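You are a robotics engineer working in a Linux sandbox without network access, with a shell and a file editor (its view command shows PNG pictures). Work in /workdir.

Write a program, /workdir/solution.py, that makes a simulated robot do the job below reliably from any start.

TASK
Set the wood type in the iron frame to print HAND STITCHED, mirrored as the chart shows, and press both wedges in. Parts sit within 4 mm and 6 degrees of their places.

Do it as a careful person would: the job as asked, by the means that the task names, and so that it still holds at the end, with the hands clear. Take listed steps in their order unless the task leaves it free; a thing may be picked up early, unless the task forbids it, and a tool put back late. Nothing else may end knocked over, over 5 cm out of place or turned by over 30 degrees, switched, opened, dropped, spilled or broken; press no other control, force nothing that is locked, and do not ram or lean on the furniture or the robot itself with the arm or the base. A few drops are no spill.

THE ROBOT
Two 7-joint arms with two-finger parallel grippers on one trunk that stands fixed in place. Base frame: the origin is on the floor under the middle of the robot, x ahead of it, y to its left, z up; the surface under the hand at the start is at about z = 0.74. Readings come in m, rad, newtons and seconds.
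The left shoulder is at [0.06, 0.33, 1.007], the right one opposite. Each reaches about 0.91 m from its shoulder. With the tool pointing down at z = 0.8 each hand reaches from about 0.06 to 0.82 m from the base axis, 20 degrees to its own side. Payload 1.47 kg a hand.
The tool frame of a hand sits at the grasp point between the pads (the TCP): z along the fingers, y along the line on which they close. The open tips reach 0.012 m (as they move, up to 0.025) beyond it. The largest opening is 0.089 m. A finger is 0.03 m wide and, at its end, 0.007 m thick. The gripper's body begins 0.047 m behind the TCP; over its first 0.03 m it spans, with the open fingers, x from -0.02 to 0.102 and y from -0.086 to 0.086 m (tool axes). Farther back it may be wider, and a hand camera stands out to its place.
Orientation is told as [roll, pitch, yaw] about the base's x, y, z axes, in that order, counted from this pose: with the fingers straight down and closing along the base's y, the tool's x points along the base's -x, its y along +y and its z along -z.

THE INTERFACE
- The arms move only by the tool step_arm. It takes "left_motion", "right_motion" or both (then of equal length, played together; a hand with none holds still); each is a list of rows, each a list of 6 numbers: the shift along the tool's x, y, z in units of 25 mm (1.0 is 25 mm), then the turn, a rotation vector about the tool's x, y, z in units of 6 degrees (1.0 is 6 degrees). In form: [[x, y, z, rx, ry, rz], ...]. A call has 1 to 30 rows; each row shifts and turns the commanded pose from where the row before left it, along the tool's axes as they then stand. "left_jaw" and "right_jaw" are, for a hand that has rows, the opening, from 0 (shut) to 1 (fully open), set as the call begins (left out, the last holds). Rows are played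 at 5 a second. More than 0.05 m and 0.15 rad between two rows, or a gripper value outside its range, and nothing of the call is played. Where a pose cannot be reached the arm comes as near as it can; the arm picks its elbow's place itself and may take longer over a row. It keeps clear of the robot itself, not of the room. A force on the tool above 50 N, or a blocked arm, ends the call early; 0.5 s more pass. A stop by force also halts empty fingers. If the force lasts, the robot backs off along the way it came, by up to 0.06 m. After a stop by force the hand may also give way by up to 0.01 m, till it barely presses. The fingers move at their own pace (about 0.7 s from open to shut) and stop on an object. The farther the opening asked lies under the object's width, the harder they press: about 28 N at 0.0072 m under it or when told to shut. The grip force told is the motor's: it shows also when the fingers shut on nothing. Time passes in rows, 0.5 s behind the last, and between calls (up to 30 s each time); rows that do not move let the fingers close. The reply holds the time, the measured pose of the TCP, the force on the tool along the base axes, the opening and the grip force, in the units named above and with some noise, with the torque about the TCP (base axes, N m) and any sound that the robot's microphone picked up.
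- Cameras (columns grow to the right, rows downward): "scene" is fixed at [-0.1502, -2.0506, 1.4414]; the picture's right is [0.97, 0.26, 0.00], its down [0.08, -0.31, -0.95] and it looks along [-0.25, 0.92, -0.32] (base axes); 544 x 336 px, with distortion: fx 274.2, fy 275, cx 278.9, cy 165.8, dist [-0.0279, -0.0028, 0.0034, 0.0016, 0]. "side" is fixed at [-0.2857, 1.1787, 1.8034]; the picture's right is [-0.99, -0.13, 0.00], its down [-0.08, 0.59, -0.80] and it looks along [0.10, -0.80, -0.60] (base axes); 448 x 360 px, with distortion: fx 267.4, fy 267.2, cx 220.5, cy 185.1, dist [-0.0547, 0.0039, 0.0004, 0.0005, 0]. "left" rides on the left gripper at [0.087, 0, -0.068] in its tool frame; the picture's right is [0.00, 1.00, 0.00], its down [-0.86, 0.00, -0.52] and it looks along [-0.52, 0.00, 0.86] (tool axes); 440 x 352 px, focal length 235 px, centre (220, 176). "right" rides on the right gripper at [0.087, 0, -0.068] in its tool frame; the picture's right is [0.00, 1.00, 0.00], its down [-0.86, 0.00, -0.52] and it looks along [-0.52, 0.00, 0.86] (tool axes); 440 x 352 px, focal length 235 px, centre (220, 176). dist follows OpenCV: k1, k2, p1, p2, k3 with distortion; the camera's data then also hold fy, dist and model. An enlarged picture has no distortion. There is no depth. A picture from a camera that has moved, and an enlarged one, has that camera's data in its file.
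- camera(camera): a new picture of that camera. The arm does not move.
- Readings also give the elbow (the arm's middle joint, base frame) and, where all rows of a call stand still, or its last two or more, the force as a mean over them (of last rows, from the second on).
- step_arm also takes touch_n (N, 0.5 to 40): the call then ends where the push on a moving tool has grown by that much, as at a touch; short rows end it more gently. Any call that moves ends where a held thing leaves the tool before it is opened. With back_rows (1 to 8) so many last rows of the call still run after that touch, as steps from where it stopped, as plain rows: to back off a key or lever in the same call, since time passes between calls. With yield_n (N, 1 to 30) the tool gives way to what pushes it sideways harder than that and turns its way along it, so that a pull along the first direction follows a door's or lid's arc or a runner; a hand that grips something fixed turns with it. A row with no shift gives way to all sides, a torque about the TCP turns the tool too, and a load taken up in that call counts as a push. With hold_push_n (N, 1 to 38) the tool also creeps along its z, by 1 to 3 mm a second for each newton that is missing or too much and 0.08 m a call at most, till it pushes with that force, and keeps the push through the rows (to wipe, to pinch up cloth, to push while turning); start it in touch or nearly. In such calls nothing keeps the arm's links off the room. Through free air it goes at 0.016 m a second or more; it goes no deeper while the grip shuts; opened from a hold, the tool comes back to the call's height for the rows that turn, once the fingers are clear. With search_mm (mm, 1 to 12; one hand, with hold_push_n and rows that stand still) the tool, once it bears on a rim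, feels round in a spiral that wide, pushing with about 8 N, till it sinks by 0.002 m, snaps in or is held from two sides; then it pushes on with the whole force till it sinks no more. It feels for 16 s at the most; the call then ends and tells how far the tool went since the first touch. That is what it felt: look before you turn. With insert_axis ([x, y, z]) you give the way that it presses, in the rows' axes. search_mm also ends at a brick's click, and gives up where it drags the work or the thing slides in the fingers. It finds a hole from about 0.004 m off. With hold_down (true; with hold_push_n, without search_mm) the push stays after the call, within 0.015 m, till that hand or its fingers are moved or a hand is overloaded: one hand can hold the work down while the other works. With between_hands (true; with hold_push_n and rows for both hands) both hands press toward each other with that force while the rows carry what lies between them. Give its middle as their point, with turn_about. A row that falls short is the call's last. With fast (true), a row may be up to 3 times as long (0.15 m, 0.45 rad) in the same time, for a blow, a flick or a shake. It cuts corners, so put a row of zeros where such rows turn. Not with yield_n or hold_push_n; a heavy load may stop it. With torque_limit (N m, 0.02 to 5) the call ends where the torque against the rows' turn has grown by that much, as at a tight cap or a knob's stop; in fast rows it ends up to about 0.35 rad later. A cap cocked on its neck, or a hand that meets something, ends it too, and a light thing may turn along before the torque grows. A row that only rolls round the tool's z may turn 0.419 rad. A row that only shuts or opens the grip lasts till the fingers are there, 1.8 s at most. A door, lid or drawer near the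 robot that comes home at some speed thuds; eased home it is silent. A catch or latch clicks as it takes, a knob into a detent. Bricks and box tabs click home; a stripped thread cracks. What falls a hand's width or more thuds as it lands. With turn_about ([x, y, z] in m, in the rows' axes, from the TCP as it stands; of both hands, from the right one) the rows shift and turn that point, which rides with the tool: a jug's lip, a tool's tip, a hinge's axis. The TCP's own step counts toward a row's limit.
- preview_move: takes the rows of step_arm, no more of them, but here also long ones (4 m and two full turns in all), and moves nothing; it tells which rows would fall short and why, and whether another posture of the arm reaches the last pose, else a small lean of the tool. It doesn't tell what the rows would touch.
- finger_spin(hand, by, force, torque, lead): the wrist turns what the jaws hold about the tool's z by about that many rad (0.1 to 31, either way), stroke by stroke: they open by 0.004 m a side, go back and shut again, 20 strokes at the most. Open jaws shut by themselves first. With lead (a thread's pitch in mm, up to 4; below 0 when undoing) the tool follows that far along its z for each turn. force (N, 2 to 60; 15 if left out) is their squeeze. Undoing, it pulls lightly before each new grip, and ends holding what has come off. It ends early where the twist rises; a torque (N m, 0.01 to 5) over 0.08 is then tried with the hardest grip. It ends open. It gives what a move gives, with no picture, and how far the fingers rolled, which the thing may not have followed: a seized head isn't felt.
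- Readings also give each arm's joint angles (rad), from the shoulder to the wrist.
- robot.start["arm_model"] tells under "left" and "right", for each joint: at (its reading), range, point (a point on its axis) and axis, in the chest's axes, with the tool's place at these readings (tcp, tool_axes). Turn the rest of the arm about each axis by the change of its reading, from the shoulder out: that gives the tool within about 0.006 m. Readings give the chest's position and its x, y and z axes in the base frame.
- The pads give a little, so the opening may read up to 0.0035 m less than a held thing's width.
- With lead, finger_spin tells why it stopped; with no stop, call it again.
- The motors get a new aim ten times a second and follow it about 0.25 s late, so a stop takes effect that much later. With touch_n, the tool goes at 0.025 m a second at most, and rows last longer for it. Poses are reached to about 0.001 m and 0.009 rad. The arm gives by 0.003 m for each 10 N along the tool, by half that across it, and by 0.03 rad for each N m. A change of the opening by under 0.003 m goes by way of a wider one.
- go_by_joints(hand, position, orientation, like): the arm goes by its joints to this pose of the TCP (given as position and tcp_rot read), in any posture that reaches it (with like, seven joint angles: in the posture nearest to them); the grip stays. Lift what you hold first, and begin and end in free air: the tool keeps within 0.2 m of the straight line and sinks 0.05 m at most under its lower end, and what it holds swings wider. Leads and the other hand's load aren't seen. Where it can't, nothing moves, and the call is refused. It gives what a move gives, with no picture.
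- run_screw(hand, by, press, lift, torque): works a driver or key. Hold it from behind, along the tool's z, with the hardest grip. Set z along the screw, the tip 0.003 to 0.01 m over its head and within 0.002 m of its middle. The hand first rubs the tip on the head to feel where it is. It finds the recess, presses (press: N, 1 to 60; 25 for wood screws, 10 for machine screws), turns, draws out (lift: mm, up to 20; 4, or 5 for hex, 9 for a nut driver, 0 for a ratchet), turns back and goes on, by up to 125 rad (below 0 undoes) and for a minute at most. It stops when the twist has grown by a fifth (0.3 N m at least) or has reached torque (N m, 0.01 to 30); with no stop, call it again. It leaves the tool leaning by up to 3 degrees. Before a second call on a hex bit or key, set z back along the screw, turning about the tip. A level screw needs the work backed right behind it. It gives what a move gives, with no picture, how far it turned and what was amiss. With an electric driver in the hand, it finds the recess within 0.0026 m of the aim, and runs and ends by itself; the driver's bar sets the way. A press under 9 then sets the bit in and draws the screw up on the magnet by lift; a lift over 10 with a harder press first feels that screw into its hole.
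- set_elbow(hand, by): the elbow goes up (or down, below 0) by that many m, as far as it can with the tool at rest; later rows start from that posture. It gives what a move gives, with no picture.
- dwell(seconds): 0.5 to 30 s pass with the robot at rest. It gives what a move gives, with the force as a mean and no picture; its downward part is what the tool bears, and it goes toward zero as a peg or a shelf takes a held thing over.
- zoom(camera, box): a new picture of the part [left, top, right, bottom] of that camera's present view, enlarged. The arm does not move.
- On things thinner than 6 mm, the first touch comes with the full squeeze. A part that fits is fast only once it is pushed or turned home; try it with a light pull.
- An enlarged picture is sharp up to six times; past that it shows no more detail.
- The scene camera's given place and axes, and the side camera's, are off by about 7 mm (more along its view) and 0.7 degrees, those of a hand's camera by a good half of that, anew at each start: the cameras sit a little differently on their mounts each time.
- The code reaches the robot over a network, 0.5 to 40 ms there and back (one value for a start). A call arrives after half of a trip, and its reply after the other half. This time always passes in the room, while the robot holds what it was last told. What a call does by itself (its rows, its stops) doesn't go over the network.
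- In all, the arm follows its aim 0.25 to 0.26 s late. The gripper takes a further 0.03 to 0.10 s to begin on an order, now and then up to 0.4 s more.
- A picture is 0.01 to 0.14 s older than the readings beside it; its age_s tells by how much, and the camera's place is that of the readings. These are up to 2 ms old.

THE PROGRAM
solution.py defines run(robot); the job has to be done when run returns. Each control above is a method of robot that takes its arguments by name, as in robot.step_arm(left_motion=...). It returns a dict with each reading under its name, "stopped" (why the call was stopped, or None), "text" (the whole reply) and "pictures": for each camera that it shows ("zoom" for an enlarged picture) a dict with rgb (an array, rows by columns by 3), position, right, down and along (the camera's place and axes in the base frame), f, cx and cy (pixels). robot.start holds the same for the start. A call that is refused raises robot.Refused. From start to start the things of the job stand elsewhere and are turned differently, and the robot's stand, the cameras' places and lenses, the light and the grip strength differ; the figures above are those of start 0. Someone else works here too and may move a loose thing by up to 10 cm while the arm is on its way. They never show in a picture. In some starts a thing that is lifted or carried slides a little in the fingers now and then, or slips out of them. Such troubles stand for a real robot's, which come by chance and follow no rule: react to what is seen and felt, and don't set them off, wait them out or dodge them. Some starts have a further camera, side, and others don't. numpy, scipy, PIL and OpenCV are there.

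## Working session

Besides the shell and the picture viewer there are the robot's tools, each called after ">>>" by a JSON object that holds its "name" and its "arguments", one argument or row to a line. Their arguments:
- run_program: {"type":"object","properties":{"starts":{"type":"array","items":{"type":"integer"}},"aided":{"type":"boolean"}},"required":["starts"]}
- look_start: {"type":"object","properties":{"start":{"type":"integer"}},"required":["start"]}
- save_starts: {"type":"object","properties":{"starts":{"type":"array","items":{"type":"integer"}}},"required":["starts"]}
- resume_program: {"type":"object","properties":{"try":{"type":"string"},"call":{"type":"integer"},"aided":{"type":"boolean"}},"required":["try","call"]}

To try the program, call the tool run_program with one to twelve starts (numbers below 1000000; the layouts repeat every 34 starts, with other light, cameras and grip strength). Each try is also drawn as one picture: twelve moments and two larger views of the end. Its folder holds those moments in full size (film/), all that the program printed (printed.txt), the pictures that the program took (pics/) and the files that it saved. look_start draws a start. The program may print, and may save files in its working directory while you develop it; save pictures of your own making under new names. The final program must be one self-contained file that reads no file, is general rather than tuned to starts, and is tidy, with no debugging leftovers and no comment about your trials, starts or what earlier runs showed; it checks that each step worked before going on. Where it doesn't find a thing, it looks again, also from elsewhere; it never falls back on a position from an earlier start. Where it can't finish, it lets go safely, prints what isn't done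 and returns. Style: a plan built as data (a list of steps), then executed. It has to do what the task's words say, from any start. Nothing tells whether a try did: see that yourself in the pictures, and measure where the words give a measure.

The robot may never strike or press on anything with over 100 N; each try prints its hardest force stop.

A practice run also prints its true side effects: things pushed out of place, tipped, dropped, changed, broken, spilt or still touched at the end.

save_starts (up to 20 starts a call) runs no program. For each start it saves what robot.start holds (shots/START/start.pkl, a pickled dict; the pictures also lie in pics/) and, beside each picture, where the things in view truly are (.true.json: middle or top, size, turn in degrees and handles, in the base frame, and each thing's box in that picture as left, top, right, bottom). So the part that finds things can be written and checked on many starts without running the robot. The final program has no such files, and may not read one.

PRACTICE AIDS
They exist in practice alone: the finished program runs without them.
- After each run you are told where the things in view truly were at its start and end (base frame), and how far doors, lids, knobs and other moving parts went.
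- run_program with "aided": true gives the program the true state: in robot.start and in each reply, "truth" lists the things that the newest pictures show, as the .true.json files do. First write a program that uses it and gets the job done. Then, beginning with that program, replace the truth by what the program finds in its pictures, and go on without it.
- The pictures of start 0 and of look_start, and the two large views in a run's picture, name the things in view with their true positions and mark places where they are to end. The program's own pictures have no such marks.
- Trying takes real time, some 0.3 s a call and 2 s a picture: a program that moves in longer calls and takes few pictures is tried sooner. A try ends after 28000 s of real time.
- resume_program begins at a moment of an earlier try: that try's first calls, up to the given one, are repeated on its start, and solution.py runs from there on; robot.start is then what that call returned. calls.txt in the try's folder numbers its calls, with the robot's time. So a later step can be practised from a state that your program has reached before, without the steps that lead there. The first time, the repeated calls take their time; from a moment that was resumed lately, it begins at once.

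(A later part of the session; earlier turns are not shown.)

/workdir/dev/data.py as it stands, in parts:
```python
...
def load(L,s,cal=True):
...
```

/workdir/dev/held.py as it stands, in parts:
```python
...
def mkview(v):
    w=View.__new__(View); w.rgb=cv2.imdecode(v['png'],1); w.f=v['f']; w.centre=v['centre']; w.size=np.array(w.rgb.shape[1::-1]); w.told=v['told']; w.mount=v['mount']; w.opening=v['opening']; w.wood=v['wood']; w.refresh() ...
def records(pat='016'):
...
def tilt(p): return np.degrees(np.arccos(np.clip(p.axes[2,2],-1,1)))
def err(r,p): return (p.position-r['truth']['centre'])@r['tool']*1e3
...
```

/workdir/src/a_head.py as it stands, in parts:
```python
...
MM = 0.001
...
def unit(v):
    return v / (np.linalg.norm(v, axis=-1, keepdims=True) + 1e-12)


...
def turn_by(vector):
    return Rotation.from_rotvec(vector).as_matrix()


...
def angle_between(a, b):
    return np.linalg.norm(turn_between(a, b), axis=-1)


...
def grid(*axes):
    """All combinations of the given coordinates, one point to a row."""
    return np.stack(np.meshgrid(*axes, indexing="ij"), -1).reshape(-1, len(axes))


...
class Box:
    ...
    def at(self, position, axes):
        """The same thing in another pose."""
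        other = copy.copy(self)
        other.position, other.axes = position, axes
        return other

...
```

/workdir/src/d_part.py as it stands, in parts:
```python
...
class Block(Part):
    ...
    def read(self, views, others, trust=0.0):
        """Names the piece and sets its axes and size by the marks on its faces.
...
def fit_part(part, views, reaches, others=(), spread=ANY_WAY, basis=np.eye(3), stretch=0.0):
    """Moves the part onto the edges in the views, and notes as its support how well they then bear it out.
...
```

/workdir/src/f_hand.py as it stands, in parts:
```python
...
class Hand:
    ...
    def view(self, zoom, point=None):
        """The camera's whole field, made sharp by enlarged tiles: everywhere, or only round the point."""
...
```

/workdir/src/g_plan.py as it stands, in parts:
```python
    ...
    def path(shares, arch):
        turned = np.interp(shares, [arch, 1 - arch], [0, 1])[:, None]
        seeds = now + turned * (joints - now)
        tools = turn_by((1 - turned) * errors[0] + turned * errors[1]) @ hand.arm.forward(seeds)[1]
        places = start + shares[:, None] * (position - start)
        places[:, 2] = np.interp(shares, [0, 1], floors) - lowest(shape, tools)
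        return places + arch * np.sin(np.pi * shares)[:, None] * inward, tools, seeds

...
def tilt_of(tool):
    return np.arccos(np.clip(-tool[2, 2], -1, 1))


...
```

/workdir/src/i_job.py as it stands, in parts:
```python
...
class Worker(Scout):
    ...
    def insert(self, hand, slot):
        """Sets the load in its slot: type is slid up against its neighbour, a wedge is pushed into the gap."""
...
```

```bash
cd /workdir; cat src/i_job.py; cat dev/trace.py
```

```text
# ---------------------------------------------------------------- handling the parts

# The room that the hand wants round it; the second is for when nothing else will do.
MARGINS = (1.2 * MM, -1.5 * MM)


class Worker(Scout):
    """Takes parts up, puts them down and sets them in the frame."""

    def __init__(self, robot):
        super().__init__(robot)
        self.settings = Counter()
        self.snapped, self.pressed = set(), set()

    def pick(self, part, move):
        """Takes the part as planned. Returns False, with empty fingers, where it lies otherwise than was thought."""
        hand, grip, opening, joints = move.hold
        expected, just_seen = copy.copy(part), part.just_seen
        self.hover(hand, part.to_base(move.offset), part.axes @ grip.turn, joints, opening)
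        seen = self.confirm(part, [hand.view(2, part.position)])
        part.just_seen = False
        if not seen and not just_seen:
            raise Setback(f"{part.name} is not where it was", part.position, ROUND_ABOUT)
        if (part.name != expected.name or np.linalg.norm(part.position - expected.position) > 4 * MM
                or angle_between(part.axes, expected.axes) > 0.15):
            return False
        place, tool = part.to_base(move.offset), part.axes @ grip.turn
        stopped = (hand.glide(place + way_out(tool) * 0.03, tool, touch_n=6)
                   or hand.glide(place, tool, pace=0.005, touch_n=5))
        if stopped and np.linalg.norm(hand.pose[0] - place) > 2.5 * MM:
            self.scene.misses.append((place, tool))
            raise Setback(f"the fingers did not get round {part.name}", part.position)
        hand.rest(3, 0.0)
        if abs(hand.opening - grip.width) > (3 * MM if part.sure else 7 * MM):
            reason = f"the fingers stopped {hand.opening / MM:.0f} mm apart, which does not fit {part.name}"
            hand.rest(3, max(opening, hand.opening + 5 * MM))
            self.scene.misses.append((place, tool))
            part.lead = 0.0
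            raise Setback(reason, part.position)
        self.scene.parts.remove(part)
        hand.grip = grip
        hand.note_held(part)
        return True

    def carry(self, hand, move):
        """Brings the load over the move's end and sees how it sits in the fingers there."""
        self.hover(hand, *hand.pose_for(move.end.position, move.end.axes), move.joints)
        return hand.look_at_load()

    def way_for_load(self, hand, stances):
        return best_transfer(hand.held, [present_hold(hand)], stances, self.scene, -0.5 * MM)

    def release(self, hand, end):
        """Lets go of the load, which is to rest like end, draws back and sees that it does."""
        part = hand.load.at(np.r_[hand.held.position[:2], end.position[2]], end.axes)
        part.just_seen = False
        hand.rest(3, hand.grip.width + RELEASE_GAP)
        hand.load = None
        self.scene.parts.append(part)
        position, tool = hand.pose
        hand.glide(position + way_out(tool) * HOVER, pace=0.012)
        view = hand.view(2, part.position)
        if self.scene.frame.covers(part.position, 0):
            self.sight_frame([view])
        if not self.confirm(part, [view]):
            raise Setback(f"{part.name} does not rest as it was put", part.position)

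    def lower(self, hand, move, insist=False):
        """Puts the load down in the open. Unless it is to insist, it keeps the load where that lands too high."""
        place, tool = hand.pose_for(move.end.position, move.end.axes)
        if not hand.glide(place + 0.02 * Z, tool, touch_n=6):
            hand.glide(place - 2 * MM * Z, tool, pace=0.003, touch_n=3.5)
        if hand.pose[0][2] - place[2] > 4 * MM and not insist:
            self.scene.misses.append((place, tool))
            raise Setback(f"{hand.load.name} met something on its way down", move.end.position)
        self.release(hand, move.end)

    def put_away(self, hand):
        """Puts the load down in the open, as it is held now."""
        self.rise(hand)
        hand.look_at_load()
        held, goal = hand.held, self.scene.frame.position
        move = self.way_for_load(hand, open_stances(held, [hand], self.scene, goal))
        if move is None:
            spots, _ = open_spots(held, [hand], self.scene, goal, None)
            spot = spots[0] if len(spots) else np.r_[held.position[:2], TABLE_Z]
            end = held.at(spot + Z * (np.abs(held.axes[2]) @ held.half), held.axes)
            move = Transfer(0, present_hold(hand), None, end, hand.reading("joint angles"), False)
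        self.carry(hand, move)
        self.lower(hand, move, insist=True)

    def aim(self, hand, slot, left, up):
        """The tool pose that has the load so far to the left of its place and so far above it."""
        frame = self.scene.frame
        axes = min(frame.axes @ slot.turns, key=lambda axes: angle_between(axes, hand.held.axes))
        return hand.pose_for(frame.to_base(slot.place + [-left, 0, up]), axes)

    def enter(self, hand, slot, left):
        """Brings the load straight down into the channel, so far to the left of its place."""
        def height():
            return hand.pose[0][2] - self.aim(hand, slot, left, 0)[0][2]

        def go(up, **options):
            return hand.glide(*self.aim(hand, slot, left, up), **options)

        over_rim = CHANNEL_DEPTH + 2.5 * MM
        for attempt in range(5):
            if height() > over_rim + 5 * MM:
                go(TYPE_HEIGHT + 5 * MM, touch_n=6)
            go(over_rim, pace=0.004, touch_n=5)
            self.sight_frame([hand.look_at_load()], hand.held)
            if height() > over_rim + 5 * MM:
                left += MM
                continue
            for _ in range(3):
                miss = self.scene.frame.to_local(hand.held.position)[1] - slot.place[1]
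                if abs(miss) > 0.35 * MM:
                    go(over_rim, touch_n=5)
            go(MM, pace=0.002, touch_n=4)
            if attempt and height() > 6.5 * MM:
                hand.rest(2, hold_push_n=5, search_mm=2.5)
            if height() < 5.5 * MM:
                return
        self.scene.misses.append(hand.pose)
        raise Setback(f"{slot} does not go in", self.scene.frame.to_base(slot.place))

    def insert(self, hand, slot):
        """Sets the load in its slot: type is slid up against its neighbour, a wedge is pushed into the gap."""
        self.settings[slot] += 1
        self.snapped.discard(slot)
        self.pressed.discard(slot)
        hand.heard_snap = False
        if slot.name == "wedge":
            self.enter(hand, slot, 0)
            hand.glide(*self.aim(hand, slot, 0, -4 * MM), pace=MM, touch_n=9)
        else:
            lags = [before.place[0] - self.scene.frame.to_local(part.position)[0]
                    for before, part in zip(SLOTS[slot.row], self.scene.row(slot.row))]
            self.enter(hand, slot, max([0] + lags[-1:]) + 3 * MM)
            hand.glide(*self.aim(hand, slot, -0.3 * MM, MM), pace=MM, touch_n=3)
        axes = self.aim(hand, slot, 0, 0)[1] @ hand.load.axes
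        self.release(hand, hand.load.at(self.scene.frame.to_base(slot.place), axes))
        if hand.heard_snap:
            self.snapped.add(slot)

    def transfer(self, part, move, slot=None):
        """Carries out one pick and place, if the part still lies and then sits in the fingers as it must for that."""
        hand, end = move.hold.hand, move.end
        if not self.pick(part, move):
            return
        view = self.carry(hand, move)
        if move.final:
            self.sight_frame([view], hand.held)
        stance = (slot_stance(slot, self.scene.frame) if move.final
                  else Stance(end.position[None], end.axes[None], np.zeros(1), False))
        if not self.way_for_load(hand, [stance]):
            self.put_away(hand)
        elif move.final:
            self.insert(hand, slot)
        else:
            self.lower(hand, move)

    def move_aside(self, parts, margins=MARGINS):
        """Moves the first of the parts that can be taken into the open. Returns whether there was one."""
        scene = self.scene
        for margin, part in itertools.product(margins, parts):
            if margin > 0 and is_buried(part, scene):
                continue
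            holds = holds_for(part, self.hands, scene, scene.boxes(but=part), margin)
            stances = open_stances(part, self.hands, scene, scene.frame.position, but=part)
            move = best_transfer(part, holds, stances, scene, MARGINS[0])
            if move:
                self.transfer(part, move)
                return True
        return False

    def push_down(self, slot, force):
        """Presses on the wedge's knob with the shut fingertips, and notes whether it has gone home."""
        wedge = self.scene.row(slot.row)[slot.index]
        knob = wedge.position * [1, 1, 0] + Z * (self.scene.frame.position[2] - CHANNEL_DEPTH + 2 * WEDGE_HALF[2])
        headings, tilts = grid(HEADINGS, np.radians([0, 15, 30])).T
        tools = spin(Z, headings) @ spin(Y, -tilts) @ TOOL_DOWN
        places = knob - tools[:, :, 2] * finger_reach(0) + tools[:, :, 0] * (0.012 * np.sign(tilts))[:, None]
        options = []
        for hand in self.hands:
            joints, costs = postures(hand.arm, places, tools, self.scene)
            costs += 10 * tilts + 0.15 * np.abs(joints - hand.reading("joint angles")).max(1)
            options += zip(costs, itertools.repeat(hand), places, tools, joints)
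        cost, hand, place, tool, joints = min(options, key=lambda option: option[0])
        if not np.isfinite(cost):
            raise Setback("the wedge is out of reach")
        self.hover(hand, place, tool, joints, 2 * MM)
        hand.heard_snap = slot in self.snapped
        hand.glide(place + 0.012 * Z, tool, opening=0.0, touch_n=6)
        hand.glide(place - (3 * MM + force * 0.4 * MM) * Z, tool, pace=0.0015, touch_n=force)
        looks_home = hand.pose[0][2] - place[2] < 2 * MM and self.settings[slot] > 2
        self.rise(hand)
        if hand.heard_snap or looks_home:
            self.pressed.add(slot)


# ---------------------------------------------------------------- the job

Step = namedtuple("Step", "title action tries")


class Job(Worker):
    """The steps of the job. Each does the next thing that it needs, and returns True once nothing is left to do."""

    def __init__(self, robot):
        super().__init__(robot)
        self.refused = robot.Refused
        self.doubts = []

    def look_over(self):
        self.survey()
        return True

    def read_unclear(self):
        unclear = [part for part in self.scene.parts if not part.sure and not part.just_seen]
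        if unclear:
            self.explore(unclear[0].position, CLOSE_BY)
            unclear[0].just_seen = True
        return not unclear

    def seek(self):
        """Tries the next thing that may bring a missing piece to light."""
        if not self.read_unclear():
            return
        if self.move_aside([part for part in self.scene.loose() if not part.sure and part.name not in SPARES]):
            return
        if self.puzzles:
            self.explore(self.puzzles.pop(0), CLOSE_BY)
        else:
            self.survey()

    def clear_frame(self):
        strays = sorted(self.scene.strays(), key=lambda part: -part.position[2])
        if strays and not self.move_aside(strays):
            raise Setback("what lies in the frame cannot be taken", strays[0].position)
        return not strays

    def fill(self, slot):
        """Sets the row up to this slot."""
        scene = self.scene
        if not self.clear_frame():
            return False
        count = len(scene.row(slot.row))
        if count > slot.index:
            return True
        slot = SLOTS[slot.row][count]
        parts = [part for part in scene.loose() if part.name == slot.name and part.sure]
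        if not parts:
            self.seek()
            return False
        for margin in MARGINS:
            plans = [(plan_transfers(part, slot, self.hands, scene, margin), part)
                     for part in parts if margin < 0 or not is_buried(part, scene)]
            plans = [(moves, part) for moves, part in plans if moves]
            if plans:
                moves, part = min(plans, key=lambda plan: sum(move.cost for move in plan[0]))
                self.transfer(part, moves[0], slot)
                return False
            around = [other for other in scene.loose() if other is not parts[0] and other.name not in SPARES
                      and other.distance(parts[0].corners()).min() < 0.03]
            if self.move_aside(sorted(around, key=lambda other: other.distance(parts[0].position)), [margin]):
                return False
        raise Setback(f"there is no way to take {slot.name}", parts[0].position)

    def press(self, slot):
        """Presses the row's wedge home; one that does not snap in is taken out to be set afresh."""
        if not self.fill(slot):
            return False
        for force in (12, 25):
            if slot not in self.pressed:
                self.push_down(slot, force)
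        if slot in self.pressed:
            return True
        self.move_aside(self.scene.row(slot.row)[-1:])
        return False

    def check(self):
        """Looks at the forme from all sides; what is amiss is put right before the next look."""
        rows = SLOTS.values()
        if not (all(self.fill(row[-2]) for row in rows) and all(self.press(row[-1]) for row in rows)):
            return False
        self.explore(self.scene.frame.position, 0.1)
        return not self.scene.strays() and all(len(self.scene.row(row)) == len(SLOTS[row]) for row in SLOTS)

    def tidy_up(self):
        """Puts down what is still held, and looks again where something went wrong."""
        for hand in self.hands:
            if hand.load:
                self.put_away(hand)
        while self.doubts:
            self.look_again(*self.doubts.pop())

    def perform(self, step):
        for _ in range(step.tries):
            try:
                self.tidy_up()
                if step.action(self):
                    return True
            except (Setback, self.refused) as trouble:
                print(f"While trying to {step.title}: {trouble}")
                if getattr(trouble, "place", None) is not None:
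                    self.doubts.append((trouble.place, trouble.radius))
        return False

    def withdraw(self):
        """Lets go of what is still held, where it stands safely, and takes both hands clear."""
        self.doubts.clear()
        for hand in self.hands:
            if hand.load:
                hand.glide(hand.pose[0] * [1, 1, 0] + TABLE_Z * Z, pace=0.005, touch_n=4)
                hand.rest(3, hand.grip.width + RELEASE_GAP)
                hand.load = None
            self.park(hand)
        return True


def make_plan():
    plan = [Step("look over the bench", Job.look_over, 3),
            Step("read the unclear pieces", Job.read_unclear, 12),
            Step("clear the frame", Job.clear_frame, 25)]
    for *type_slots, _ in SLOTS.values():
        plan += [Step(f"set {slot}", functools.partial(Job.fill, slot=slot), 25) for slot in type_slots]
    for *_, slot in SLOTS.values():
        plan += [Step(f"set {slot}", functools.partial(Job.fill, slot=slot), 25),
                 Step(f"press {slot}", functools.partial(Job.press, slot=slot), 12)]
    return plan + [Step("check the forme", Job.check, 25)]


def run(robot):
    job, plan = Job(robot), make_plan()
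    for _ in range(3):
        undone = list(itertools.dropwhile(job.perform, plan))
        if not undone:
            break
    job.perform(Step("take the hands clear", Job.withdraw, 3))
    for step in undone:
        print("Not done:", step.title)
    if not undone:
        print("The type is set and both wedges are pressed in.")


# ======================= DEV TRACE =======================
_setbacks = [0]; _MAX_SETBACKS = 8
import os, pickle, time as _time, traceback, collections, resource
np.set_printoptions(precision=2, suppress=True, linewidth=200)
_log = None; _job = None; _depth = [0]; _recent = collections.deque(maxlen=5); _dumps = [0]; _calls=[0]; _truth={}
def _now(): return max(h.reply['time'] for h in _job.hands) if _job else 0
def P(*a): print('%6.1f #%d' % (_now(), _calls[0]), '  ' * _depth[0], *a, file=_log, flush=True)
def _d(p):
    if isinstance(p, Part):
        up = np.abs(p.axes[2]).argmax()
        return '<%s %s%s t%.0f %s yaw%.0f cr%.2f ld%.0f>' % (p.name, '+-'[int(p.axes[2, up] < 0)], 'xyz'[up], np.degrees(np.arccos(min(1, abs(p.axes[2, up])))),
            np.round(p.position * 1e3, 1), np.degrees(np.arctan2(p.axes[1, up - 2], p.axes[0, up - 2])), p.credit, p.lead)
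    if isinstance(p, Transfer):
        return '{%s c%.1f w%.0f tiltB%.0f %s %s}' % (p.hold.hand.name, p.cost, p.hold.grip.width * 1e3, np.degrees(tilt_of(p.end.axes @ p.hold.grip.turn)), 'FINAL' if p.final else 'stage', np.round(p.end.position * 1e3))
    if isinstance(p, Hand): return p.name
    if isinstance(p, View): return 'view'
    if isinstance(p, (list, tuple)): return '[' + ' '.join(_d(x) for x in p[:4]) + ('..%d' % len(p) if len(p) > 4 else '') + ']'
    if isinstance(p, np.ndarray): return str(np.round(p * 1e3, 1)) if p.ndim == 1 else 'arr'
    if isinstance(p, float): return '%.4f' % p
    return str(p)
def _box(b): return b and dict(vars(b), cls=type(b).__name__)
def _dump(tag, views=None):
    sc = _job.scene; _dumps[0] += 1
    if _dumps[0] > 40: return
    vs = [dict(png=cv2.imencode('.jpg', v.rgb, [1, 97])[1], f=v.f, centre=v.centre, told=v.told, mount=v.mount.copy(), opening=v.opening, wood=v.wood) for v in (views or _recent)]
    name = 'd%02d_%s.pkl' % (_dumps[0], tag)
    pickle.dump(dict(views=vs, frame=sc.frame and sc.frame.values, trays=[_box(t) for t in sc.trays], chart=_box(sc.chart), parts=[_box(p) for p in sc.parts], misses=sc.misses,
                     hands=[dict(pose=h.pose, load=_box(h.load), grip=h.grip and tuple(h.grip), mount=h.mount, wood=h.wood, joints=h.reading('joint angles')) for h in _job.hands]), open(name, 'wb'))
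    P('dumped', name)
def _wrap(cls, name, before=True, after=None):
    f = getattr(cls, name)
    def g(self, *a, **k):
        if before: P(name, *map(_d, a))
        _depth[0] += 1; t = _time.process_time()
        try: r = f(self, *a, **k)
        except Setback as e:
            if not hasattr(e, 'seen'): e.seen = 1; _setbacks[0] += 1; P('SETBACK', e); _dump('setback')
            raise
        finally: _depth[0] -= 1
        if after: after(self, r, _time.process_time() - t, *a, **k)
        return r
    setattr(cls, name, g)
def _stock(self, r, t, views, point, radius):
    P('stock cpu %.1f' % t, len(r), 'puzzles', ''.join(sorted(p.name[0] for p in self.scene.parts)))
    for p in self.scene.parts:
        if np.linalg.norm((p.position - point)[:2]) < radius: P('     ', _d(p))
    if radius == EVERYWHERE: P('mounts', *[h.mount * 1e3 for h in self.hands], 'frame', self.scene.frame.values * [1e3, 1e3, 57.3], 'chart', self.scene.chart is not None, len(self.scene.trays))
    if radius < EVERYWHERE or _SAVE_SURVEY: _dump('stock', views)
_SAVE_SURVEY = True
for _n in ('survey', 'explore', 'park'): _wrap(Scout, _n, before=_n != 'park')
_wrap(Scout, 'fly', False)
_wrap(Scout, 'take_stock', False, _stock)
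for _n in ('transfer', 'insert', 'lower', 'put_away', 'release', 'enter'): _wrap(Worker, _n)
_wrap(Worker, 'pick', False, lambda s, r, t, part, move: P('picked', r, 'opening %.1f' % (move.hold.hand.opening * 1e3), 'F', move.hold.hand.reading('wrist_force')))
_wrap(Worker, 'push_down', True, lambda s, r, t, w, f: P('pressed', w in s.pressed, 'snapped', w in s.snapped))
for _n in ('seek',): _wrap(Job, _n)
_confirm = Scout.confirm
def _c(self, part, views, *a):
    old = copy.copy(part); r = _confirm(self, part, views, *a)
    if old.name and (len(views) == 1 or not r): P('confirm', r, _d(part), 'moved', _d(part.position - old.position), '%.1f deg' % np.degrees(angle_between(part.axes, old.axes)),
        'local', _d(self.scene.frame.to_local(part.position)) if self.scene.frame.covers(part.position, 0) else '', _err(part))
    return r
Scout.confirm = _c
_ff = fit_frame
def fit_frame(frame, *a, **k):
    new, share = _ff(frame, *a, **k); P('frame', np.r_[frame.to_local(new.position)[:2] * 1e3, np.degrees(new.values[2] - frame.values[2])], 'share %.2f' % share); return new, share
_fh = fit_held
def _true(p):
    key = {'sprig': 'sprig block', 'wedge': 'brass wedge'}.get(p.name, 'letter %s block' % p.name.lower())
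    c = [t for t in _truth.get('now', []) if t['name'] == key]
    return min(c, key=lambda t: np.linalg.norm(p.position - t['centre']), default=None)
def _err(p):
    t = _true(p)
    return '' if t is None else 'ERR %s tilt %.0f/%.0f' % (_d(p.position - t['centre']), np.degrees(np.arccos(np.clip(p.axes[2, 2], -1, 1))), t['tilt'])
def _vd(v): return dict(png=cv2.imencode('.jpg', v.rgb, [1, 98])[1], f=v.f, centre=v.centre, told=v.told, mount=v.mount.copy(), opening=v.opening, wood=v.wood)
def fit_held(part, view, tool):
    r = _fh(part, view, tool)
    P('held', r and 'sh %s turn %.0f cr %.2f' % (_d((r.position - part.position) @ tool), np.degrees(turn_between(part.axes, r.axes) @ tool)[1], r.credit), _err(r or part))
    if _truth:
        with open('held.pkl', 'ab') as f: pickle.dump(dict(view=_vd(view), part=_box(part), tool=tool, fit=_box(r), truth=_true(part), t=_now(), frame=_job.scene.frame.values, all=_truth['now']), f)
    return r
_pt = plan_transfers
def plan_transfers(part, slot, hands, scene, margin):
    t = _time.process_time(); r = _pt(part, slot, hands, scene, margin); P('plan', _d(part), 'm%.1f' % (margin * 1e3), *map(_d, r), 'cpu %.1f' % (_time.process_time() - t)); return r
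_view = Hand.view
def _v(self, *a):
    p0 = self.pose; v = _view(self, *a); _recent.append(v); p1 = self.pose
    print('%.1f view' % _now(), self.name, _d(p1[0] - p0[0]), '%.1f' % (1e3 * angle_between(p0[1], p1[1])), file=_track, flush=True)
    return v
_track = open('track.txt', 'w')
_swing = Hand.swing
def _sw(self, position, tool):
    self._cmd = position.copy(), tool.copy(); _swing(self, position, tool)
Hand.swing = _sw
Hand.view = _v
_play = Hand.play
def _p(self, rows, opening=None, **o):
    r = _play(self, rows, opening, **o)
    c, A = getattr(self, '_cmd', self.pose)
    for row in np.asarray(rows): c, A = c + A @ row[:3] * ROW_SHIFT, A @ turn_by(row[3:] * ROW_TURN)
    print('%.1f play' % _now(), self.name, len(rows), 'load' if self.load else 'free', 'STOP' if r else 'ok', _d(self.pose[0] - c), _d(turn_between(A, self.pose[1])), list(o), self.reading('joint angles'), file=_track, flush=True)
    self._cmd = self.pose if r else (c, A)
    extra = [l[:150] for l in self.reply['text'].split('\n') if l.startswith('heard') or 'fell short' in l or 'short' in l]
    if r or extra or (o.keys() & {'touch_n', 'search_mm'} and (self.load or self.opening < 0.003) and _job.scene.frame.covers(self.pose[0], 0.02)):
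        at = _d(_job.scene.frame.to_local(self.held.position)) if self.load else _d(self.pose[0])
        P('  move', len(rows), {k: v for k, v in o.items()}, at, 'F', self.reading('wrist_force'), (r or '')[:75], *extra)
    return r
Hand.play = _p
_perform = Job.perform
def _pf(self, step):
    P('STEP', step.title); r = _perform(self, step)
    if not r: P('STEP FAILED')
    return r
Job.perform = _pf
_init = Job.__init__
def _i(self, robot):
    global _job
    _init(self, robot); _job = self
    pickle.dump({k: robot.start[k] for k in ('arm_model', 'chest position')}, open('arm.pkl', 'wb'))
Job.__init__ = _i
class _Counting:
    def __init__(s, r): s.r = r; s.start = r.start; s.Refused = r.Refused
    def __getattr__(s, n):
        f = getattr(s.r, n)
        def g(**k):
            _calls[0] += 1
            if _setbacks[0] > _MAX_SETBACKS or _now() > 1700 or os.path.exists('/workdir/STOP'): raise RuntimeError('dev abort')
            try:
                r = f(**k)
                if n == 'camera' and 'truth' in r: _truth['now'] = r['truth']
                return r
            except s.Refused as e: P('REFUSED', n, str(e)[:200]); raise
        return g
_run = run
def run(robot):
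    global _log
    _log = open('log.txt', 'w'); t = _time.time()
    try: _run(_Counting(robot))
    except Exception as e: P(traceback.format_exc()); _dump('crash'); print('CRASH', repr(e))
    P('END real %.0f cpu %.0f mem %.0f' % (_time.time() - t, _time.process_time(), resource.getrusage(0).ru_maxrss / 1e3))
```

```bash
cd /workdir; cat dev/held.py dev/data.py dev/dump.py dev/ed.py dev/ins.py dev/lg.sh; ls runs/016_start0 runs/016_start12; nproc; free -m
```

```text
import sys; sys.path.insert(0,'/workdir/dev')
from dump import *
def mkview(v):
    w=View.__new__(View); w.rgb=cv2.imdecode(v['png'],1); w.f=v['f']; w.centre=v['centre']; w.size=np.array(w.rgb.shape[1::-1]); w.told=v['told']; w.mount=v['mount']; w.opening=v['opening']; w.wood=v['wood']; w.refresh(); return w
def records(pat='016'):
    for f in sorted(glob.glob(f'/workdir/runs/{pat}*/held.pkl')):
        s=re.search(r'start(\d+)',f).group(1); last=None
        with open(f,'rb') as h:
            while True:
                try: r=pickle.load(h)
                except EOFError: break
                r['s']=s; r['part']=unbox(r['part']); r['fit']=unbox(r['fit'])
                r['first']=last is None or r['t']-last['t']>14 or r['part'].name!=last['part'].name
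                last=r
                if r['truth']: yield r
def tilt(p): return np.degrees(np.arccos(np.clip(p.axes[2,2],-1,1)))
def err(r,p): return (p.position-r['truth']['centre'])@r['tool']*1e3
if __name__=='__main__':
    R=list(records(sys.argv[1] if sys.argv[1:] else '016')); F=[r for r in R if r['first']]
    print(len(R),len(F),'none',sum(r['fit'] is None for r in R))
    for nm,S in(('first',F),('later',[r for r in R if not r['first']])):
        a=np.array([err(r,r['part']) for r in S]); b=np.array([err(r,r['fit'] or r['part']) for r in S])
        print(nm,'prior med',np.median(a,0),'sd',a.std(0),'fit med',np.median(b,0),'sd',b.std(0))
    for i,r in enumerate(R):
        p,f=r['part'],r['fit'] or r['part']; a,b=err(r,p),err(r,f)
        if r['first'] and (np.abs(a).max()>1.6 or np.abs(b).max()>1.6 or abs(tilt(p)-r['truth']['tilt'])>3.5 or abs(tilt(f)-r['truth']['tilt'])>3.5 or not r['fit']):
            print(i,r['s'],'%.0f'%r['t'],p.name,'prior',a.round(1),'fit',b.round(1),'tilt p/f/true %.0f %.0f %.0f'%(tilt(p),tilt(f),r['truth']['tilt']),'cr %.2f'%f.credit if r['fit'] else 'NONE')
import pickle,glob,sys,os,numpy as np
sys.path.insert(0,'/workdir/dev')
from mont import mont
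from lst2 import things
np.set_printoptions(precision=2,suppress=True,linewidth=170)
def lib(upto='z'):
    g={}
    src=''.join(open(f).read() for f in sorted(glob.glob('/workdir/src/*.py')) if os.path.basename(f)[0]<=upto)
    open('/tmp/lib_%d.py'%os.getpid(),'w').write(src)
    exec(compile(src,'/tmp/lib_%d.py'%os.getpid(),'exec'),g); return {k:v for k,v in g.items() if k[:2]!='__'}
def load(L,s,cal=True):
    f=f'/workdir/data/{s}.pkl'
    if not os.path.exists(f):
        d=pickle.load(open(glob.glob(f'/workdir/runs/008_start{s}/survey.pkl')[0],'rb'))
        vs=[(v['hand'],v['kind'],L['stitch'](v['pics'][0],v['pics'][1:],3 if v['kind']=='survey' else 2)) for v in d['views']]
        pickle.dump(vs,open(f,'wb'))
    mounts={'left':np.zeros(9),'right':np.zeros(9)}
    if cal and os.path.exists(f+'.cal'): mounts=pickle.load(open(f+'.cal','rb'))[0]
    out=[]
    for h,k,p in pickle.load(open(f,'rb')):
        v=L['View'](p,mounts[h],0.0889); v.kind=k; v.hand=h; out.append(v)
    return out,mounts
STARTS=[1,3,9,10,11,12,18,23,27,28,32,33]
import cv2
def crops(views,part,r=0.035,n=6,px=240,lines=None,draw=True):
    got=[]
    for i,v in enumerate(views):
        p=v.project(part.position)
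        if v.shows(p,10):
            rr=r/v.pixel_size(part.position); k=px/2/rr
            im=cv2.warpAffine(v.rgb,np.array([[k,0,px/2-k*p[0]],[0,k,px/2-k*p[1]]]),(px,px),flags=cv2.INTER_CUBIC)[:,:,::-1].copy()
            if lines:
                for e in lines[i].ends[lines[i].live]: cv2.line(im,*[tuple(((q-p)*k+px/2).astype(int).tolist()) for q in e],(255,255,0),1)
            if draw:
                pts,_=part.edges(v)
                for q in v.project(part.to_base(pts*part.half)): cv2.circle(im,tuple(np.round((q-p)*k+px/2).astype(int).tolist()),1,(0,255,0),-1)
            got.append((rr,im))
    got.sort(key=lambda g:-g[0]); g=[x[1] for x in got[:n]]
    return g+[np.zeros((px,px,3),np.uint8)]*(n-len(g))
import sys; sys.path.insert(0,'/workdir/dev')
from data import *
import re
L=lib(); globals().update(L)
def unbox(d):
    if not d: return None
    d=dict(d); c=L[d.pop('cls')]; b=c.__new__(c); vars(b).update(d); return b
class R_: pass
def undump(f):
    f=glob.glob(f)[0]
    D=pickle.load(open(f,'rb')); s=int(re.search(r'start(\d+)',f).group(1))
    sc=Scene(); sc.frame=None if D['frame'] is None else Frame(*D['frame']); sc.trays=[unbox(t) for t in D['trays']]; sc.chart=unbox(D['chart']); sc.parts=[unbox(p) for p in D['parts']]; sc.misses=D['misses']
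    views=[]
    for v in D['views']:
        w=View.__new__(View); w.rgb=cv2.imdecode(v['png'],1); w.f=v['f']; w.centre=v['centre']; w.size=np.array(w.rgb.shape[1::-1]); w.told=v['told']; w.mount=v['mount']; w.opening=v['opening']; w.wood=v['wood']; w.refresh(); views.append(w)
    r=R_(); r.start=pickle.load(open(f'/workdir/shots/{s%34}/start.pkl','rb')); r.Refused=KeyError
    if os.path.exists(os.path.dirname(f)+'/arm.pkl'): r.start.update(pickle.load(open(os.path.dirname(f)+'/arm.pkl','rb')))
    job=Job(r); job.scene=sc
    for h,d in zip(job.hands,D['hands']):
        h.mount[:]=d['mount']; h.wood=d['wood']; h.load=unbox(d['load']); h.grip=d['grip'] and Grip(*d['grip']); h.reply=dict(r.start)
        h.reply[h.name+'_position']=d['pose'][0]-h.mount[6:]; h.reply[h.name+'_tcp_rot']=Rotation.from_matrix(d['pose'][1]@TOOL_DOWN).as_euler('xyz'); h.reply[h.name+'_joint angles']=d['joints']
        if h.load: h.reply[h.name+'_grip_width']=h.grip.width
    return job,sc,views
def D(p):
    up=np.abs(p.axes[2]).argmax()
    return '<%s %s%s t%.0f %s cr%.2f ld%.0f>'%(p.name,'+-'[int(p.axes[2,up]<0)],'xyz'[up],np.degrees(np.arccos(min(1,abs(p.axes[2,up])))),np.round(p.position*1e3,1),p.credit,p.lead)
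def show(views,out='v/a.png',parts=(),cols=3,w=660):
    ims=[]
    for v in views:
        im=v.rgb[:,:,::-1].copy()
        for p in parts:
            pts,_=p.edges(v)
            for q in v.project(p.to_base(pts*p.half)): cv2.circle(im,tuple(np.round(q).astype(int).tolist()),1,(0,255,0),-1)
        ims.append(cv2.resize(im,(w,w*4//5),interpolation=cv2.INTER_AREA))
    cv2.imwrite('/workdir/'+out,mont(ims,cols))
def sub(f,a,b):
    f='/workdir/'+f; s=open(f).read(); assert s.count(a)==1,(f,a,s.count(a)); open(f,'w').write(s.replace(a,b))
def between(f,a,b,new):
    f='/workdir/'+f; s=open(f).read(); assert s.count(a)==1,(f,a,s.count(a)); i=s.index(a); j=s.index(b,i+1) if b else len(s); open(f,'w').write(s[:i]+new+s[j:])
import sys,re,glob
import numpy as np
for f in sorted(glob.glob('/workdir/runs/%s*/log.txt'%sys.argv[1])):
    print(f.split('/')[-2]); cur=None
    for l in open(f):
        m=re.search(r'insert (\w+) (\w+)',l)
        if m: cur=[m.group(1)[0],m.group(2).ljust(5)]; 
        if cur is None: continue
        m=re.search(r"held \('shift', '\[(.*?)\]', 'turn', array\(\[(.*?)\]",l)
        if m: cur.append('h(%s,%s,%.0f)'%(*m.group(1).split()[1:],float(m.group(2).split(',')[1])))
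        if 'held None' in l: cur.append('hNone')
        m=re.search(r"move \d+ \{(.*?)\} \[(.*?)\] F \[.*?\] (stopped)?",l)
        if m:
            x,y,z=map(float,m.group(2).split()); k={"'touch_n': 5":'a',"'touch_n': 4":'D',"'touch_n': 3":'s',"'touch_n': 9":'p'}.get(m.group(1),'SEARCH')
            cur.append('%s%s(%+.1f,%.1f)'%(k,'!'*bool(m.group(3)),y-np.sign(y)*24,z))
        if 'snap' in l: cur.append('snap')
        if 'confirm' in l or 'SETBACK' in l:
            m=re.search(r'cr([\d.]+).*local \[(.*?)\]',l); print('  ',*cur,'=>',m.groups() if m else l.split('SETBACK')[-1].strip()[:30]); cur=None
# usage: lg.sh run from to
sed -n "$2,$3p" /workdir/runs/$1/log.txt | sed 's/stopped in row/STOP/; s/the force on the tool changed by as much as.*//; s/array//g; s/  */ /g' | cut -c1-190
runs/016_start0:
arm.pkl
calls.txt
d01_stock.pkl
d02_setback.pkl
d03_stock.pkl
d04_setback.pkl
d05_stock.pkl
d06_stock.pkl
film.png
held.pkl
log.txt
printed.txt
solution.py
track.txt

runs/016_start12:
arm.pkl
calls.txt
d01_stock.pkl
d02_stock.pkl
d03_setback.pkl
d04_stock.pkl
d05_stock.pkl
d06_stock.pkl
d07_stock.pkl
d08_stock.pkl
d09_stock.pkl
d10_stock.pkl
d11_stock.pkl
d12_stock.pkl
d13_stock.pkl
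d14_stock.pkl
d15_stock.pkl
d16_stock.pkl
d17_stock.pkl
d18_stock.pkl
d19_stock.pkl
d20_stock.pkl
d21_stock.pkl
d22_stock.pkl
d23_stock.pkl
d24_stock.pkl
d25_stock.pkl
d26_stock.pkl
d27_stock.pkl
d28_stock.pkl
d29_stock.pkl
d30_stock.pkl
d31_crash.pkl
film.png
held.pkl
log.txt
printed.txt
solution.py
track.txt
2
               total        used        free      shared  buff/cache   available
Mem:            3984         309        3392          13         503        3675
Swap:              0           0           0
```

```bash
cd /workdir; python dev/held.py 2>&1 | cut -c1-150; python - <<'E'
import sys; sys.path.insert(0,'/workdir/dev')
from held import *
r=next(records('016')); print(r['truth']); print(r['all'][:2])
E
```

```text
255 130 none 1
first prior med [-0.09 -0.05 -0.35] sd [0.94 0.66 0.68] fit med [-0.09 -0.06 -0.53] sd [0.94 0.6  1.2 ]
later prior med [-0.07 -0.11 -0.56] sd [0.93 0.79 1.25] fit med [-0.07 -0.06 -0.58] sd [0.93 0.64 1.14]
16 0 429 S prior [-0.6  0.5  0.5] fit [-0.6  0.9  1.8] tilt p/f/true 0 1 1 cr 1.12
24 0 568 I prior [-1.5  1.5 -0.3] fit [-1.5  1.7  1.9] tilt p/f/true 0 0 1 cr 0.80
35 0 724 E prior [-1.6  1.  -1.3] fit [-1.6 -0.3  2. ] tilt p/f/true 0 8 0 cr 0.96
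42 0 849 wedge prior [ 1.5  0.2 -0.4] fit [ 1.5  0.  -1.8] tilt p/f/true 0 1 1 cr 0.74
46 10 250 D prior [1.3 0.2 0. ] fit [ 1.3  0.  -0.9] tilt p/f/true 0 8 4 cr 1.25
47 10 278 H prior [ 1.1 -1.3 -0.3] fit [ 1.1 -0.5 -2.5] tilt p/f/true 0 3 2 cr 0.92
80 10 815 D prior [ 1.4  0.5 -0.1] fit [ 1.4 -0.5 -1.6] tilt p/f/true 0 0 1 cr 1.10
92 12 205 E prior [ 0.4  0.3 -1.1] fit [ 0.4  0.6 -2.2] tilt p/f/true 0 0 0 cr 1.06
93 12 234 H prior [-0.6 -0.4 -2.4] fit [-0.6 -0.3  0.3] tilt p/f/true 0 1 0 cr 1.11
101 12 326 D prior [ 1.4 -0.4 -1.6] fit [ 1.4  0.1 -3.3] tilt p/f/true 0 2 0 cr 0.87
119 12 769 C prior [ 0.5  0.5 -0.8] fit [ 0.5  0.5 -2.2] tilt p/f/true 0 1 0 cr 0.80
121 12 796 H prior [-0.3  1.1 -3. ] fit [-0.3  1.  -1.2] tilt p/f/true 0 1 1 cr 0.85
126 12 854 D prior [-0.5  1.3 -3.8] fit [-0.5  1.2 -1.2] tilt p/f/true 0 0 1 cr 0.66
131 18 171 wedge prior [ 0.7  0.  -1. ] fit [ 0.7  0.3 -2.6] tilt p/f/true 0 1 0 cr 0.82
132 18 202 C prior [-2.8 -0.1 -0.4] fit [-2.8 -0.9  1. ] tilt p/f/true 0 1 0 cr 1.05
133 18 228 H prior [-2.3  0.6 -0.5] fit [-2.3 -0.1  1.2] tilt p/f/true 0 1 0 cr 1.21
136 18 274 A prior [ 1.  -0.8 -0.4] fit [ 1.   0.4 -4.2] tilt p/f/true 0 6 1 cr 0.62
145 18 396 sprig prior [-1.2 -0.3 -0.7] fit [-1.2 -0.4 -1.8] tilt p/f/true 0 3 1 cr 0.92
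152 18 544 I prior [ 0.7 -0.  -0.5] fit [ 0.7  0.9 -1.6] tilt p/f/true 0 1 0 cr 0.95
155 18 610 T prior [ 0.3  1.1 -0.4] fit [ 0.3  0.3 -2.1] tilt p/f/true 0 2 0 cr 0.68
161 18 698 H prior [ 1.8  0.4 -0.6] fit [ 1.8  0.9 -4. ] tilt p/f/true 0 2 0 cr 1.02
186 27 449 sprig prior [ 1.  -0.2 -1.5] fit [ 1.  -0.3 -2.6] tilt p/f/true 90 82 90 cr 0.92
197 27 637 I prior [-1.7 -0.7  0.8] fit [-1.7 -0.1  0.1] tilt p/f/true 0 2 1 cr 1.21
203 27 729 H prior [ 0.9  0.  -0.8] fit [ 0.9 -0.  -2.2] tilt p/f/true 0 1 0 cr 0.94
205 27 758 E prior [ 1.2 -1.3 -0.8] fit [ 1.2 -1.6 -2.3] tilt p/f/true 90 96 90 cr 0.77
207 27 823 E prior [-1.8 -0.5  0.4] fit [-1.8  0.1  0.3] tilt p/f/true 0 1 0 cr 1.25
215 33 148 S prior [ 1.8  0.4 -0.7] fit [ 1.8 -0.1 -3.2] tilt p/f/true 0 1 0 cr 0.95
216 33 172 sprig prior [-2.  -0.1  0.1] fit [-2.  -0.9  2. ] tilt p/f/true 0 2 0 cr 0.86
217 33 202 E prior [ 2.   0.2 -1.1] fit [ 2.   0.1 -3.4] tilt p/f/true 0 9 3 cr 0.80
227 33 388 D prior [-2.2 -0.3 -0.3] fit [-2.2 -0.4  2.7] tilt p/f/true 0 8 0 cr 0.98
230 33 419 sprig prior [-1.6 -1.1  0.2] fit [-1.6 -0.2  0.2] tilt p/f/true 0 1 0 cr 1.14
240 33 556 C prior [-1.9  0.2 -0.1] fit [-1.9 -0.5  3.6] tilt p/f/true 0 5 1 cr 0.83
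249 33 685 D prior [-2.4 -0.  -1. ] fit [-2.4 -0.5  2. ] tilt p/f/true 0 2 0 cr 0.93
{'name': 'letter s block', 'centre': [0.508, 0.25, 0.829], 'size': [0.017, 0.024, 0.023], 'yaw': -60.0, 'tilt': 1, 'foot_top_z': [0.817, 0.84]}
[{'name': 'iron type frame', 'centre': [0.499, 0.008, 0.748], 'size': [0.2, 0.11, 0.017], 'yaw': -93.0, 'tilt': 0, 'foot_top_z': [0.74, 0.757]}, {'name': 'letter h block', 'centre': [0.407, 0.068, 0.752], 'size': [0.021, 0.024, 0.023], 'yaw': 45.0, 'tilt': 0, 'foot_top_z': [0.74, 0.763]}]
```

```bash
cd /workdir; cat > dev/h2.py <<'E'
import sys; sys.path.insert(0,'/workdir/dev')
from held import *
R=[r for r in records('016') if r['first']]
out=[]
for r in R:
    v=mkview(r['view']); p=r['part']; tool=r['tool']
    ray=unit(p.position-v.position); side=unit(np.cross(tool[:,1],ray))
    basis=np.column_stack([side,tool[:,1],np.cross(side,tool[:,1])])
    res=[]
    for slip,swing in grid(np.array([0,-2.5,2.5,5])*MM,[0,-0.2,0.2]):
        g=p.at(p.position+side*slip,turn_by(tool[:,1]*swing)@p.axes)
        fit_part(g,[v],(2*MM,1.2*MM),(),(0.01,0.002,0,0,0.01,0),basis)
        fit_part(g,[v],(0.8*MM,0.6*MM),(),(0.01,0.002,0,0,0.03,0),basis).read([v],(),trust=1000)
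        res.append((g.credit-12*(np.linalg.norm(g.position-p.position)+0.03*angle_between(g.axes,p.axes)),g))
    g=max(res,key=lambda x:x[0])[1]
    h=fit_part(copy.copy(g),[v],(0.8*MM,0.6*MM,0.6*MM),(),(0.01,0.002,0.01,0,0.03,0),basis)
    e=lambda q:(q.position-r['truth']['centre'])@basis*1e3
    out.append(dict(s=r['s'],name=p.name,prior=e(p),flat=e(g),free=e(h),ray=ray@tool,tp=tilt(p),tg=tilt(g),th=tilt(h),tt=r['truth']['tilt'],cr=g.credit,ch=h.credit,B=tool.T@basis,tl=np.degrees(tilt_of(tool))))
pickle.dump(out,open('/tmp/h2.pkl','wb'))
for k in('prior','flat','free'):
    a=np.array([o[k] for o in out]); print(k,'med',np.median(a,0),'sd',a.std(0),'max',np.abs(a).max(0))
for k in('tp','tg','th'):
    a=np.array([o[k]-o['tt'] for o in out]); print(k,np.sqrt((a**2).mean()),np.abs(a).max())
print(out[0]['B'])
for s in sorted({o['s'] for o in out}):
    for k in('prior','flat','free'):
        a=np.array([o[k] for o in out if o['s']==s]); print(s,k,np.median(a,0),a.std(0),end=' | ')
    print()
E
time python dev/h2.py
```

```text
prior med [-0.21 -0.05 -0.19] sd [0.79 0.66 0.84] max [2.81 1.54 2.64]
flat med [-0.4  -0.11 -0.19] sd [0.56 0.52 0.84] max [2.23 1.45 2.64]
free med [-0.36 -0.12  0.49] sd [0.55 0.53 0.97] max [2.14 1.58 3.42]
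tp 0.7611777029662342 3.7725988219560493
tg 1.5079679142469242 12.483792194930663
th 1.4735105285378054 12.93924840760268
[[ 0.76 -0.   -0.65]
 [-0.    1.    0.  ]
 [ 0.65 -0.    0.76]]
0 prior [-0.13 -0.13 -0.18] [0.74 0.63 0.58] | 0 flat [-0.22 -0.07 -0.18] [0.44 0.46 0.58] | 0 free [-0.21 -0.07  0.1 ] [0.44 0.45 0.8 ] | 
10 prior [-0.04 -0.08 -0.11] [0.64 0.63 0.59] | 10 flat [-0.23 -0.46 -0.11] [0.35 0.37 0.59] | 10 free [-0.17 -0.39  0.23] [0.36 0.36 0.97] | 
12 prior [-0.47  0.32 -0.45] [0.8  0.72 0.98] | 12 flat [-0.91  0.16 -0.45] [0.52 0.56 0.98] | 12 free [-0.85  0.18  0.28] [0.52 0.6  1.24] | 
18 prior [-0.29  0.33 -0.28] [0.72 0.45 0.86] | 18 flat [-0.68  0.21 -0.28] [0.61 0.49 0.86] | 18 free [-0.67  0.22  0.92] [0.62 0.52 0.97] | 
27 prior [-0.12 -0.21 -0.47] [0.67 0.58 0.92] | 27 flat [-0.27 -0.29 -0.47] [0.53 0.48 0.92] | 27 free [-0.36 -0.4   0.68] [0.53 0.48 0.92] | 
33 prior [-0.21 -0.3   0.12] [0.91 0.62 0.93] | 33 flat [-0.17 -0.13  0.12] [0.44 0.47 0.93] | 33 free [-0.23 -0.09  0.73] [0.46 0.51 0.72] | 
real	0m27.182s
user	0m26.817s
sys	0m0.143s
```

```bash
cd /workdir; python - <<'E'
import pickle,numpy as np
np.set_printoptions(precision=2,suppress=True,linewidth=170)
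O=pickle.load(open('/tmp/h2.pkl','rb'))
def rep(k,f):
    a=np.array([o['B']@f(o) for o in O]); print(k.ljust(8),'med',np.median(a,0),'sd',a.std(0),'max',np.abs(a).max(0))
rep('prior',lambda o:o['prior']); rep('flat',lambda o:o['flat']); rep('free',lambda o:o['free'])
for w in(.3,.5,.7): rep('mix%.1f'%w,lambda o:o['flat']*(1-w)+w*(o['free']-[0,0,0.6]))
def xonly(o,k):
    d=o['flat']-o['prior']; return o['flat']+[0,0,-k*d[0]]
for k in(.3,.5,.85): rep('xonly%.1f'%k,lambda o:xonly(o,k))
for o in O:
    if abs(o['tg']-o['tt'])>3: print(o['s'],o['name'],'%.0f %.0f %.0f %.0f'%(o['tp'],o['tg'],o['th'],o['tt']),o['prior'],o['flat'],'%.2f'%o['cr'],'tooltilt %.0f'%o['tl'])
E
```

```text
prior    med [-0.09 -0.05 -0.35] sd [0.94 0.66 0.68] max [2.81 1.54 3.81]
flat     med [-0.1  -0.11 -0.4 ] sd [0.66 0.52 0.77] max [2.   1.45 3.07]
free     med [-0.65 -0.12  0.07] sd [0.75 0.53 0.8 ] max [3.03 1.58 3.13]
mix0.3   med [-0.16 -0.12 -0.4 ] sd [0.57 0.52 0.66] max [1.89 1.49 3.23]
mix0.5   med [-0.21 -0.13 -0.35] sd [0.57 0.52 0.65] max [2.01 1.51 3.33]
mix0.7   med [-0.24 -0.13 -0.28] sd [0.61 0.53 0.68] max [2.14 1.54 3.43]
xonly0.3 med [-0.15 -0.11 -0.37] sd [0.66 0.52 0.7 ] max [2.08 1.45 3.24]
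xonly0.5 med [-0.17 -0.11 -0.38] sd [0.68 0.52 0.68] max [2.34 1.45 3.47]
xonly0.8 med [-0.26 -0.11 -0.35] sd [0.75 0.52 0.69] max [2.81 1.45 3.87]
10 D 0 0 0 4 [ 0.99  0.23 -0.85] [-1.03 -0.11 -0.85] 1.22 tooltilt 45
12 H 0 5 5 1 [-2.12  1.13 -2.15] [-2.23 -0.55 -2.15] 1.07 tooltilt 1
18 T 0 12 13 0 [-0.09  1.14 -0.47] [ 1.86  0.2  -0.47] 0.89 tooltilt 30
27 sprig 90 83 85 90 [-0.23 -0.21 -1.84] [-0.81 -0.29 -1.84] 0.93 tooltilt 45
```

```bash
cd /workdir; cat > dev/h3.py <<'E'
import sys; sys.path.insert(0,'/workdir/dev')
from held import *
R=[r for r in records('016') if r['first']]
def fh(part, view, tool, dz, cs, cz, ct):
    def trial(slip, swing):
        start = part.position + tool[:, 2] * slip
        guess = part.at(start, turn_by(tool[:, 1] * swing) @ part.axes)
        fit_part(guess, [view], (2 * MM, 1.2 * MM), (), (0.01,0.002,0,0,0.01,0), basis)
        fit_part(guess, [view], (0.8 * MM, 0.6 * MM), (), (0.01,0.002,dz,0,0.02,0), basis).read([view], (), trust=1000)
        return guess.credit,np.linalg.norm(guess.position - start),slip,angle_between(guess.axes, part.axes), guess
    ray=unit(part.position-view.position); side=unit(np.cross(tool[:,1],ray))
    basis=np.column_stack([side,tool[:,1],np.cross(side,tool[:,1])])
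    return [trial(*s) for s in grid(np.array([-3,0,3,6,9,12])*MM,[0,-0.2,0.2])]
dz=float(sys.argv[1]); out=[]
for i,r in enumerate(R):
    v=mkview(r['view']); p=r['part']; tool=r['tool']
    o=dict(r=dict(truth=r['truth'],tool=tool,s=r['s']))
    for k,(sl,sw) in dict(none=(0,0),slip=(4+i%5,0),swing=(i%3,0.2*(-1)**i)).items():
        q=p.at(p.position-tool[:,2]*sl*MM,turn_by(tool[:,1]*sw)@p.axes)
        o[k]=[(*t[:4],err(r,t[4]),tilt(t[4])-r['truth']['tilt']) for t in fh(q,v,tool,dz,0,0,0)]
    out.append(o)
pickle.dump(out,open('/tmp/h3_%s.pkl'%sys.argv[1],'wb'))
E
(python dev/h3.py 0.0002 & python dev/h3.py 0.0004; wait)
cat > dev/h4.py <<'E'
import pickle,numpy as np,itertools
np.set_printoptions(precision=2,suppress=True,linewidth=170)
for dz in('0.0002','0.0004'):
  O=pickle.load(open('/tmp/h3_%s.pkl'%dz,'rb'))
  for cs,cz,ct in [(12,12,.4),(25,12,.6),(40,12,.6),(40,20,1),(60,25,1),(25,25,1)]:
    print(dz,cs,cz,ct,end=': ')
    for k in('none','slip','swing'):
        b=[max(o[k],key=lambda t:t[0]-cs*t[1]-cz*abs(t[2])*(2 if t[2]<0 else 1)-ct*t[3]) for o in O]
        a=np.array([np.r_[t[4],t[5]] for t in b]); print(k,np.sqrt((a**2).mean(0)),(np.abs(a)>[2,2,3,4]).any(1).sum(),end=' | ')
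    print()
E
python dev/h4.py
```

```text
0.0002 12 12 0.4: none [0.79 0.51 0.99 1.51] 5 | slip [0.81 0.51 1.12 1.51] 3 | swing [0.86 0.51 1.2  2.39] 11 | 
0.0002 25 12 0.6: none [0.78 0.51 0.98 1.51] 5 | slip [0.8  0.51 1.1  1.51] 2 | swing [0.84 0.51 1.27 2.7 ] 13 | 
0.0002 40 12 0.6: none [0.77 0.51 0.98 1.52] 5 | slip [0.8  0.51 1.12 1.52] 2 | swing [0.85 0.51 1.27 2.7 ] 13 | 
0.0002 40 20 1: none [0.77 0.51 0.98 0.91] 3 | slip [0.79 0.5  1.19 1.13] 2 | swing [0.82 0.51 1.3  2.84] 14 | 
0.0002 60 25 1: none [0.75 0.51 0.98 0.94] 3 | slip [0.77 0.5  1.21 1.13] 2 | swing [0.81 0.51 1.3  3.06] 15 | 
0.0002 25 25 1: none [0.77 0.51 0.98 0.91] 3 | slip [0.78 0.5  1.21 1.13] 2 | swing [0.84 0.51 1.34 2.88] 14 | 
0.0004 12 12 0.4: none [0.75 0.51 0.91 1.36] 3 | slip [0.76 0.51 1.01 1.52] 3 | swing [0.82 0.51 1.18 2.53] 12 | 
0.0004 25 12 0.6: none [0.74 0.51 0.9  1.36] 3 | slip [0.73 0.51 1.01 1.52] 2 | swing [0.8  0.51 1.21 2.69] 13 | 
0.0004 40 12 0.6: none [0.73 0.51 0.9  1.36] 3 | slip [0.73 0.5  1.03 1.52] 2 | swing [0.81 0.51 1.21 2.69] 13 | 
0.0004 40 20 1: none [0.71 0.51 0.9  0.76] 1 | slip [0.73 0.5  1.07 1.53] 3 | swing [0.8  0.52 1.25 2.69] 13 | 
0.0004 60 25 1: none [0.72 0.51 0.87 0.9 ] 2 | slip [0.72 0.5  1.08 1.14] 2 | swing [0.77 0.52 1.26 3.06] 15 | 
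0.0004 25 25 1: none [0.72 0.51 0.87 0.9 ] 2 | slip [0.72 0.5  1.08 1.53] 3 | swing [0.81 0.52 1.27 2.86] 14 | 
```

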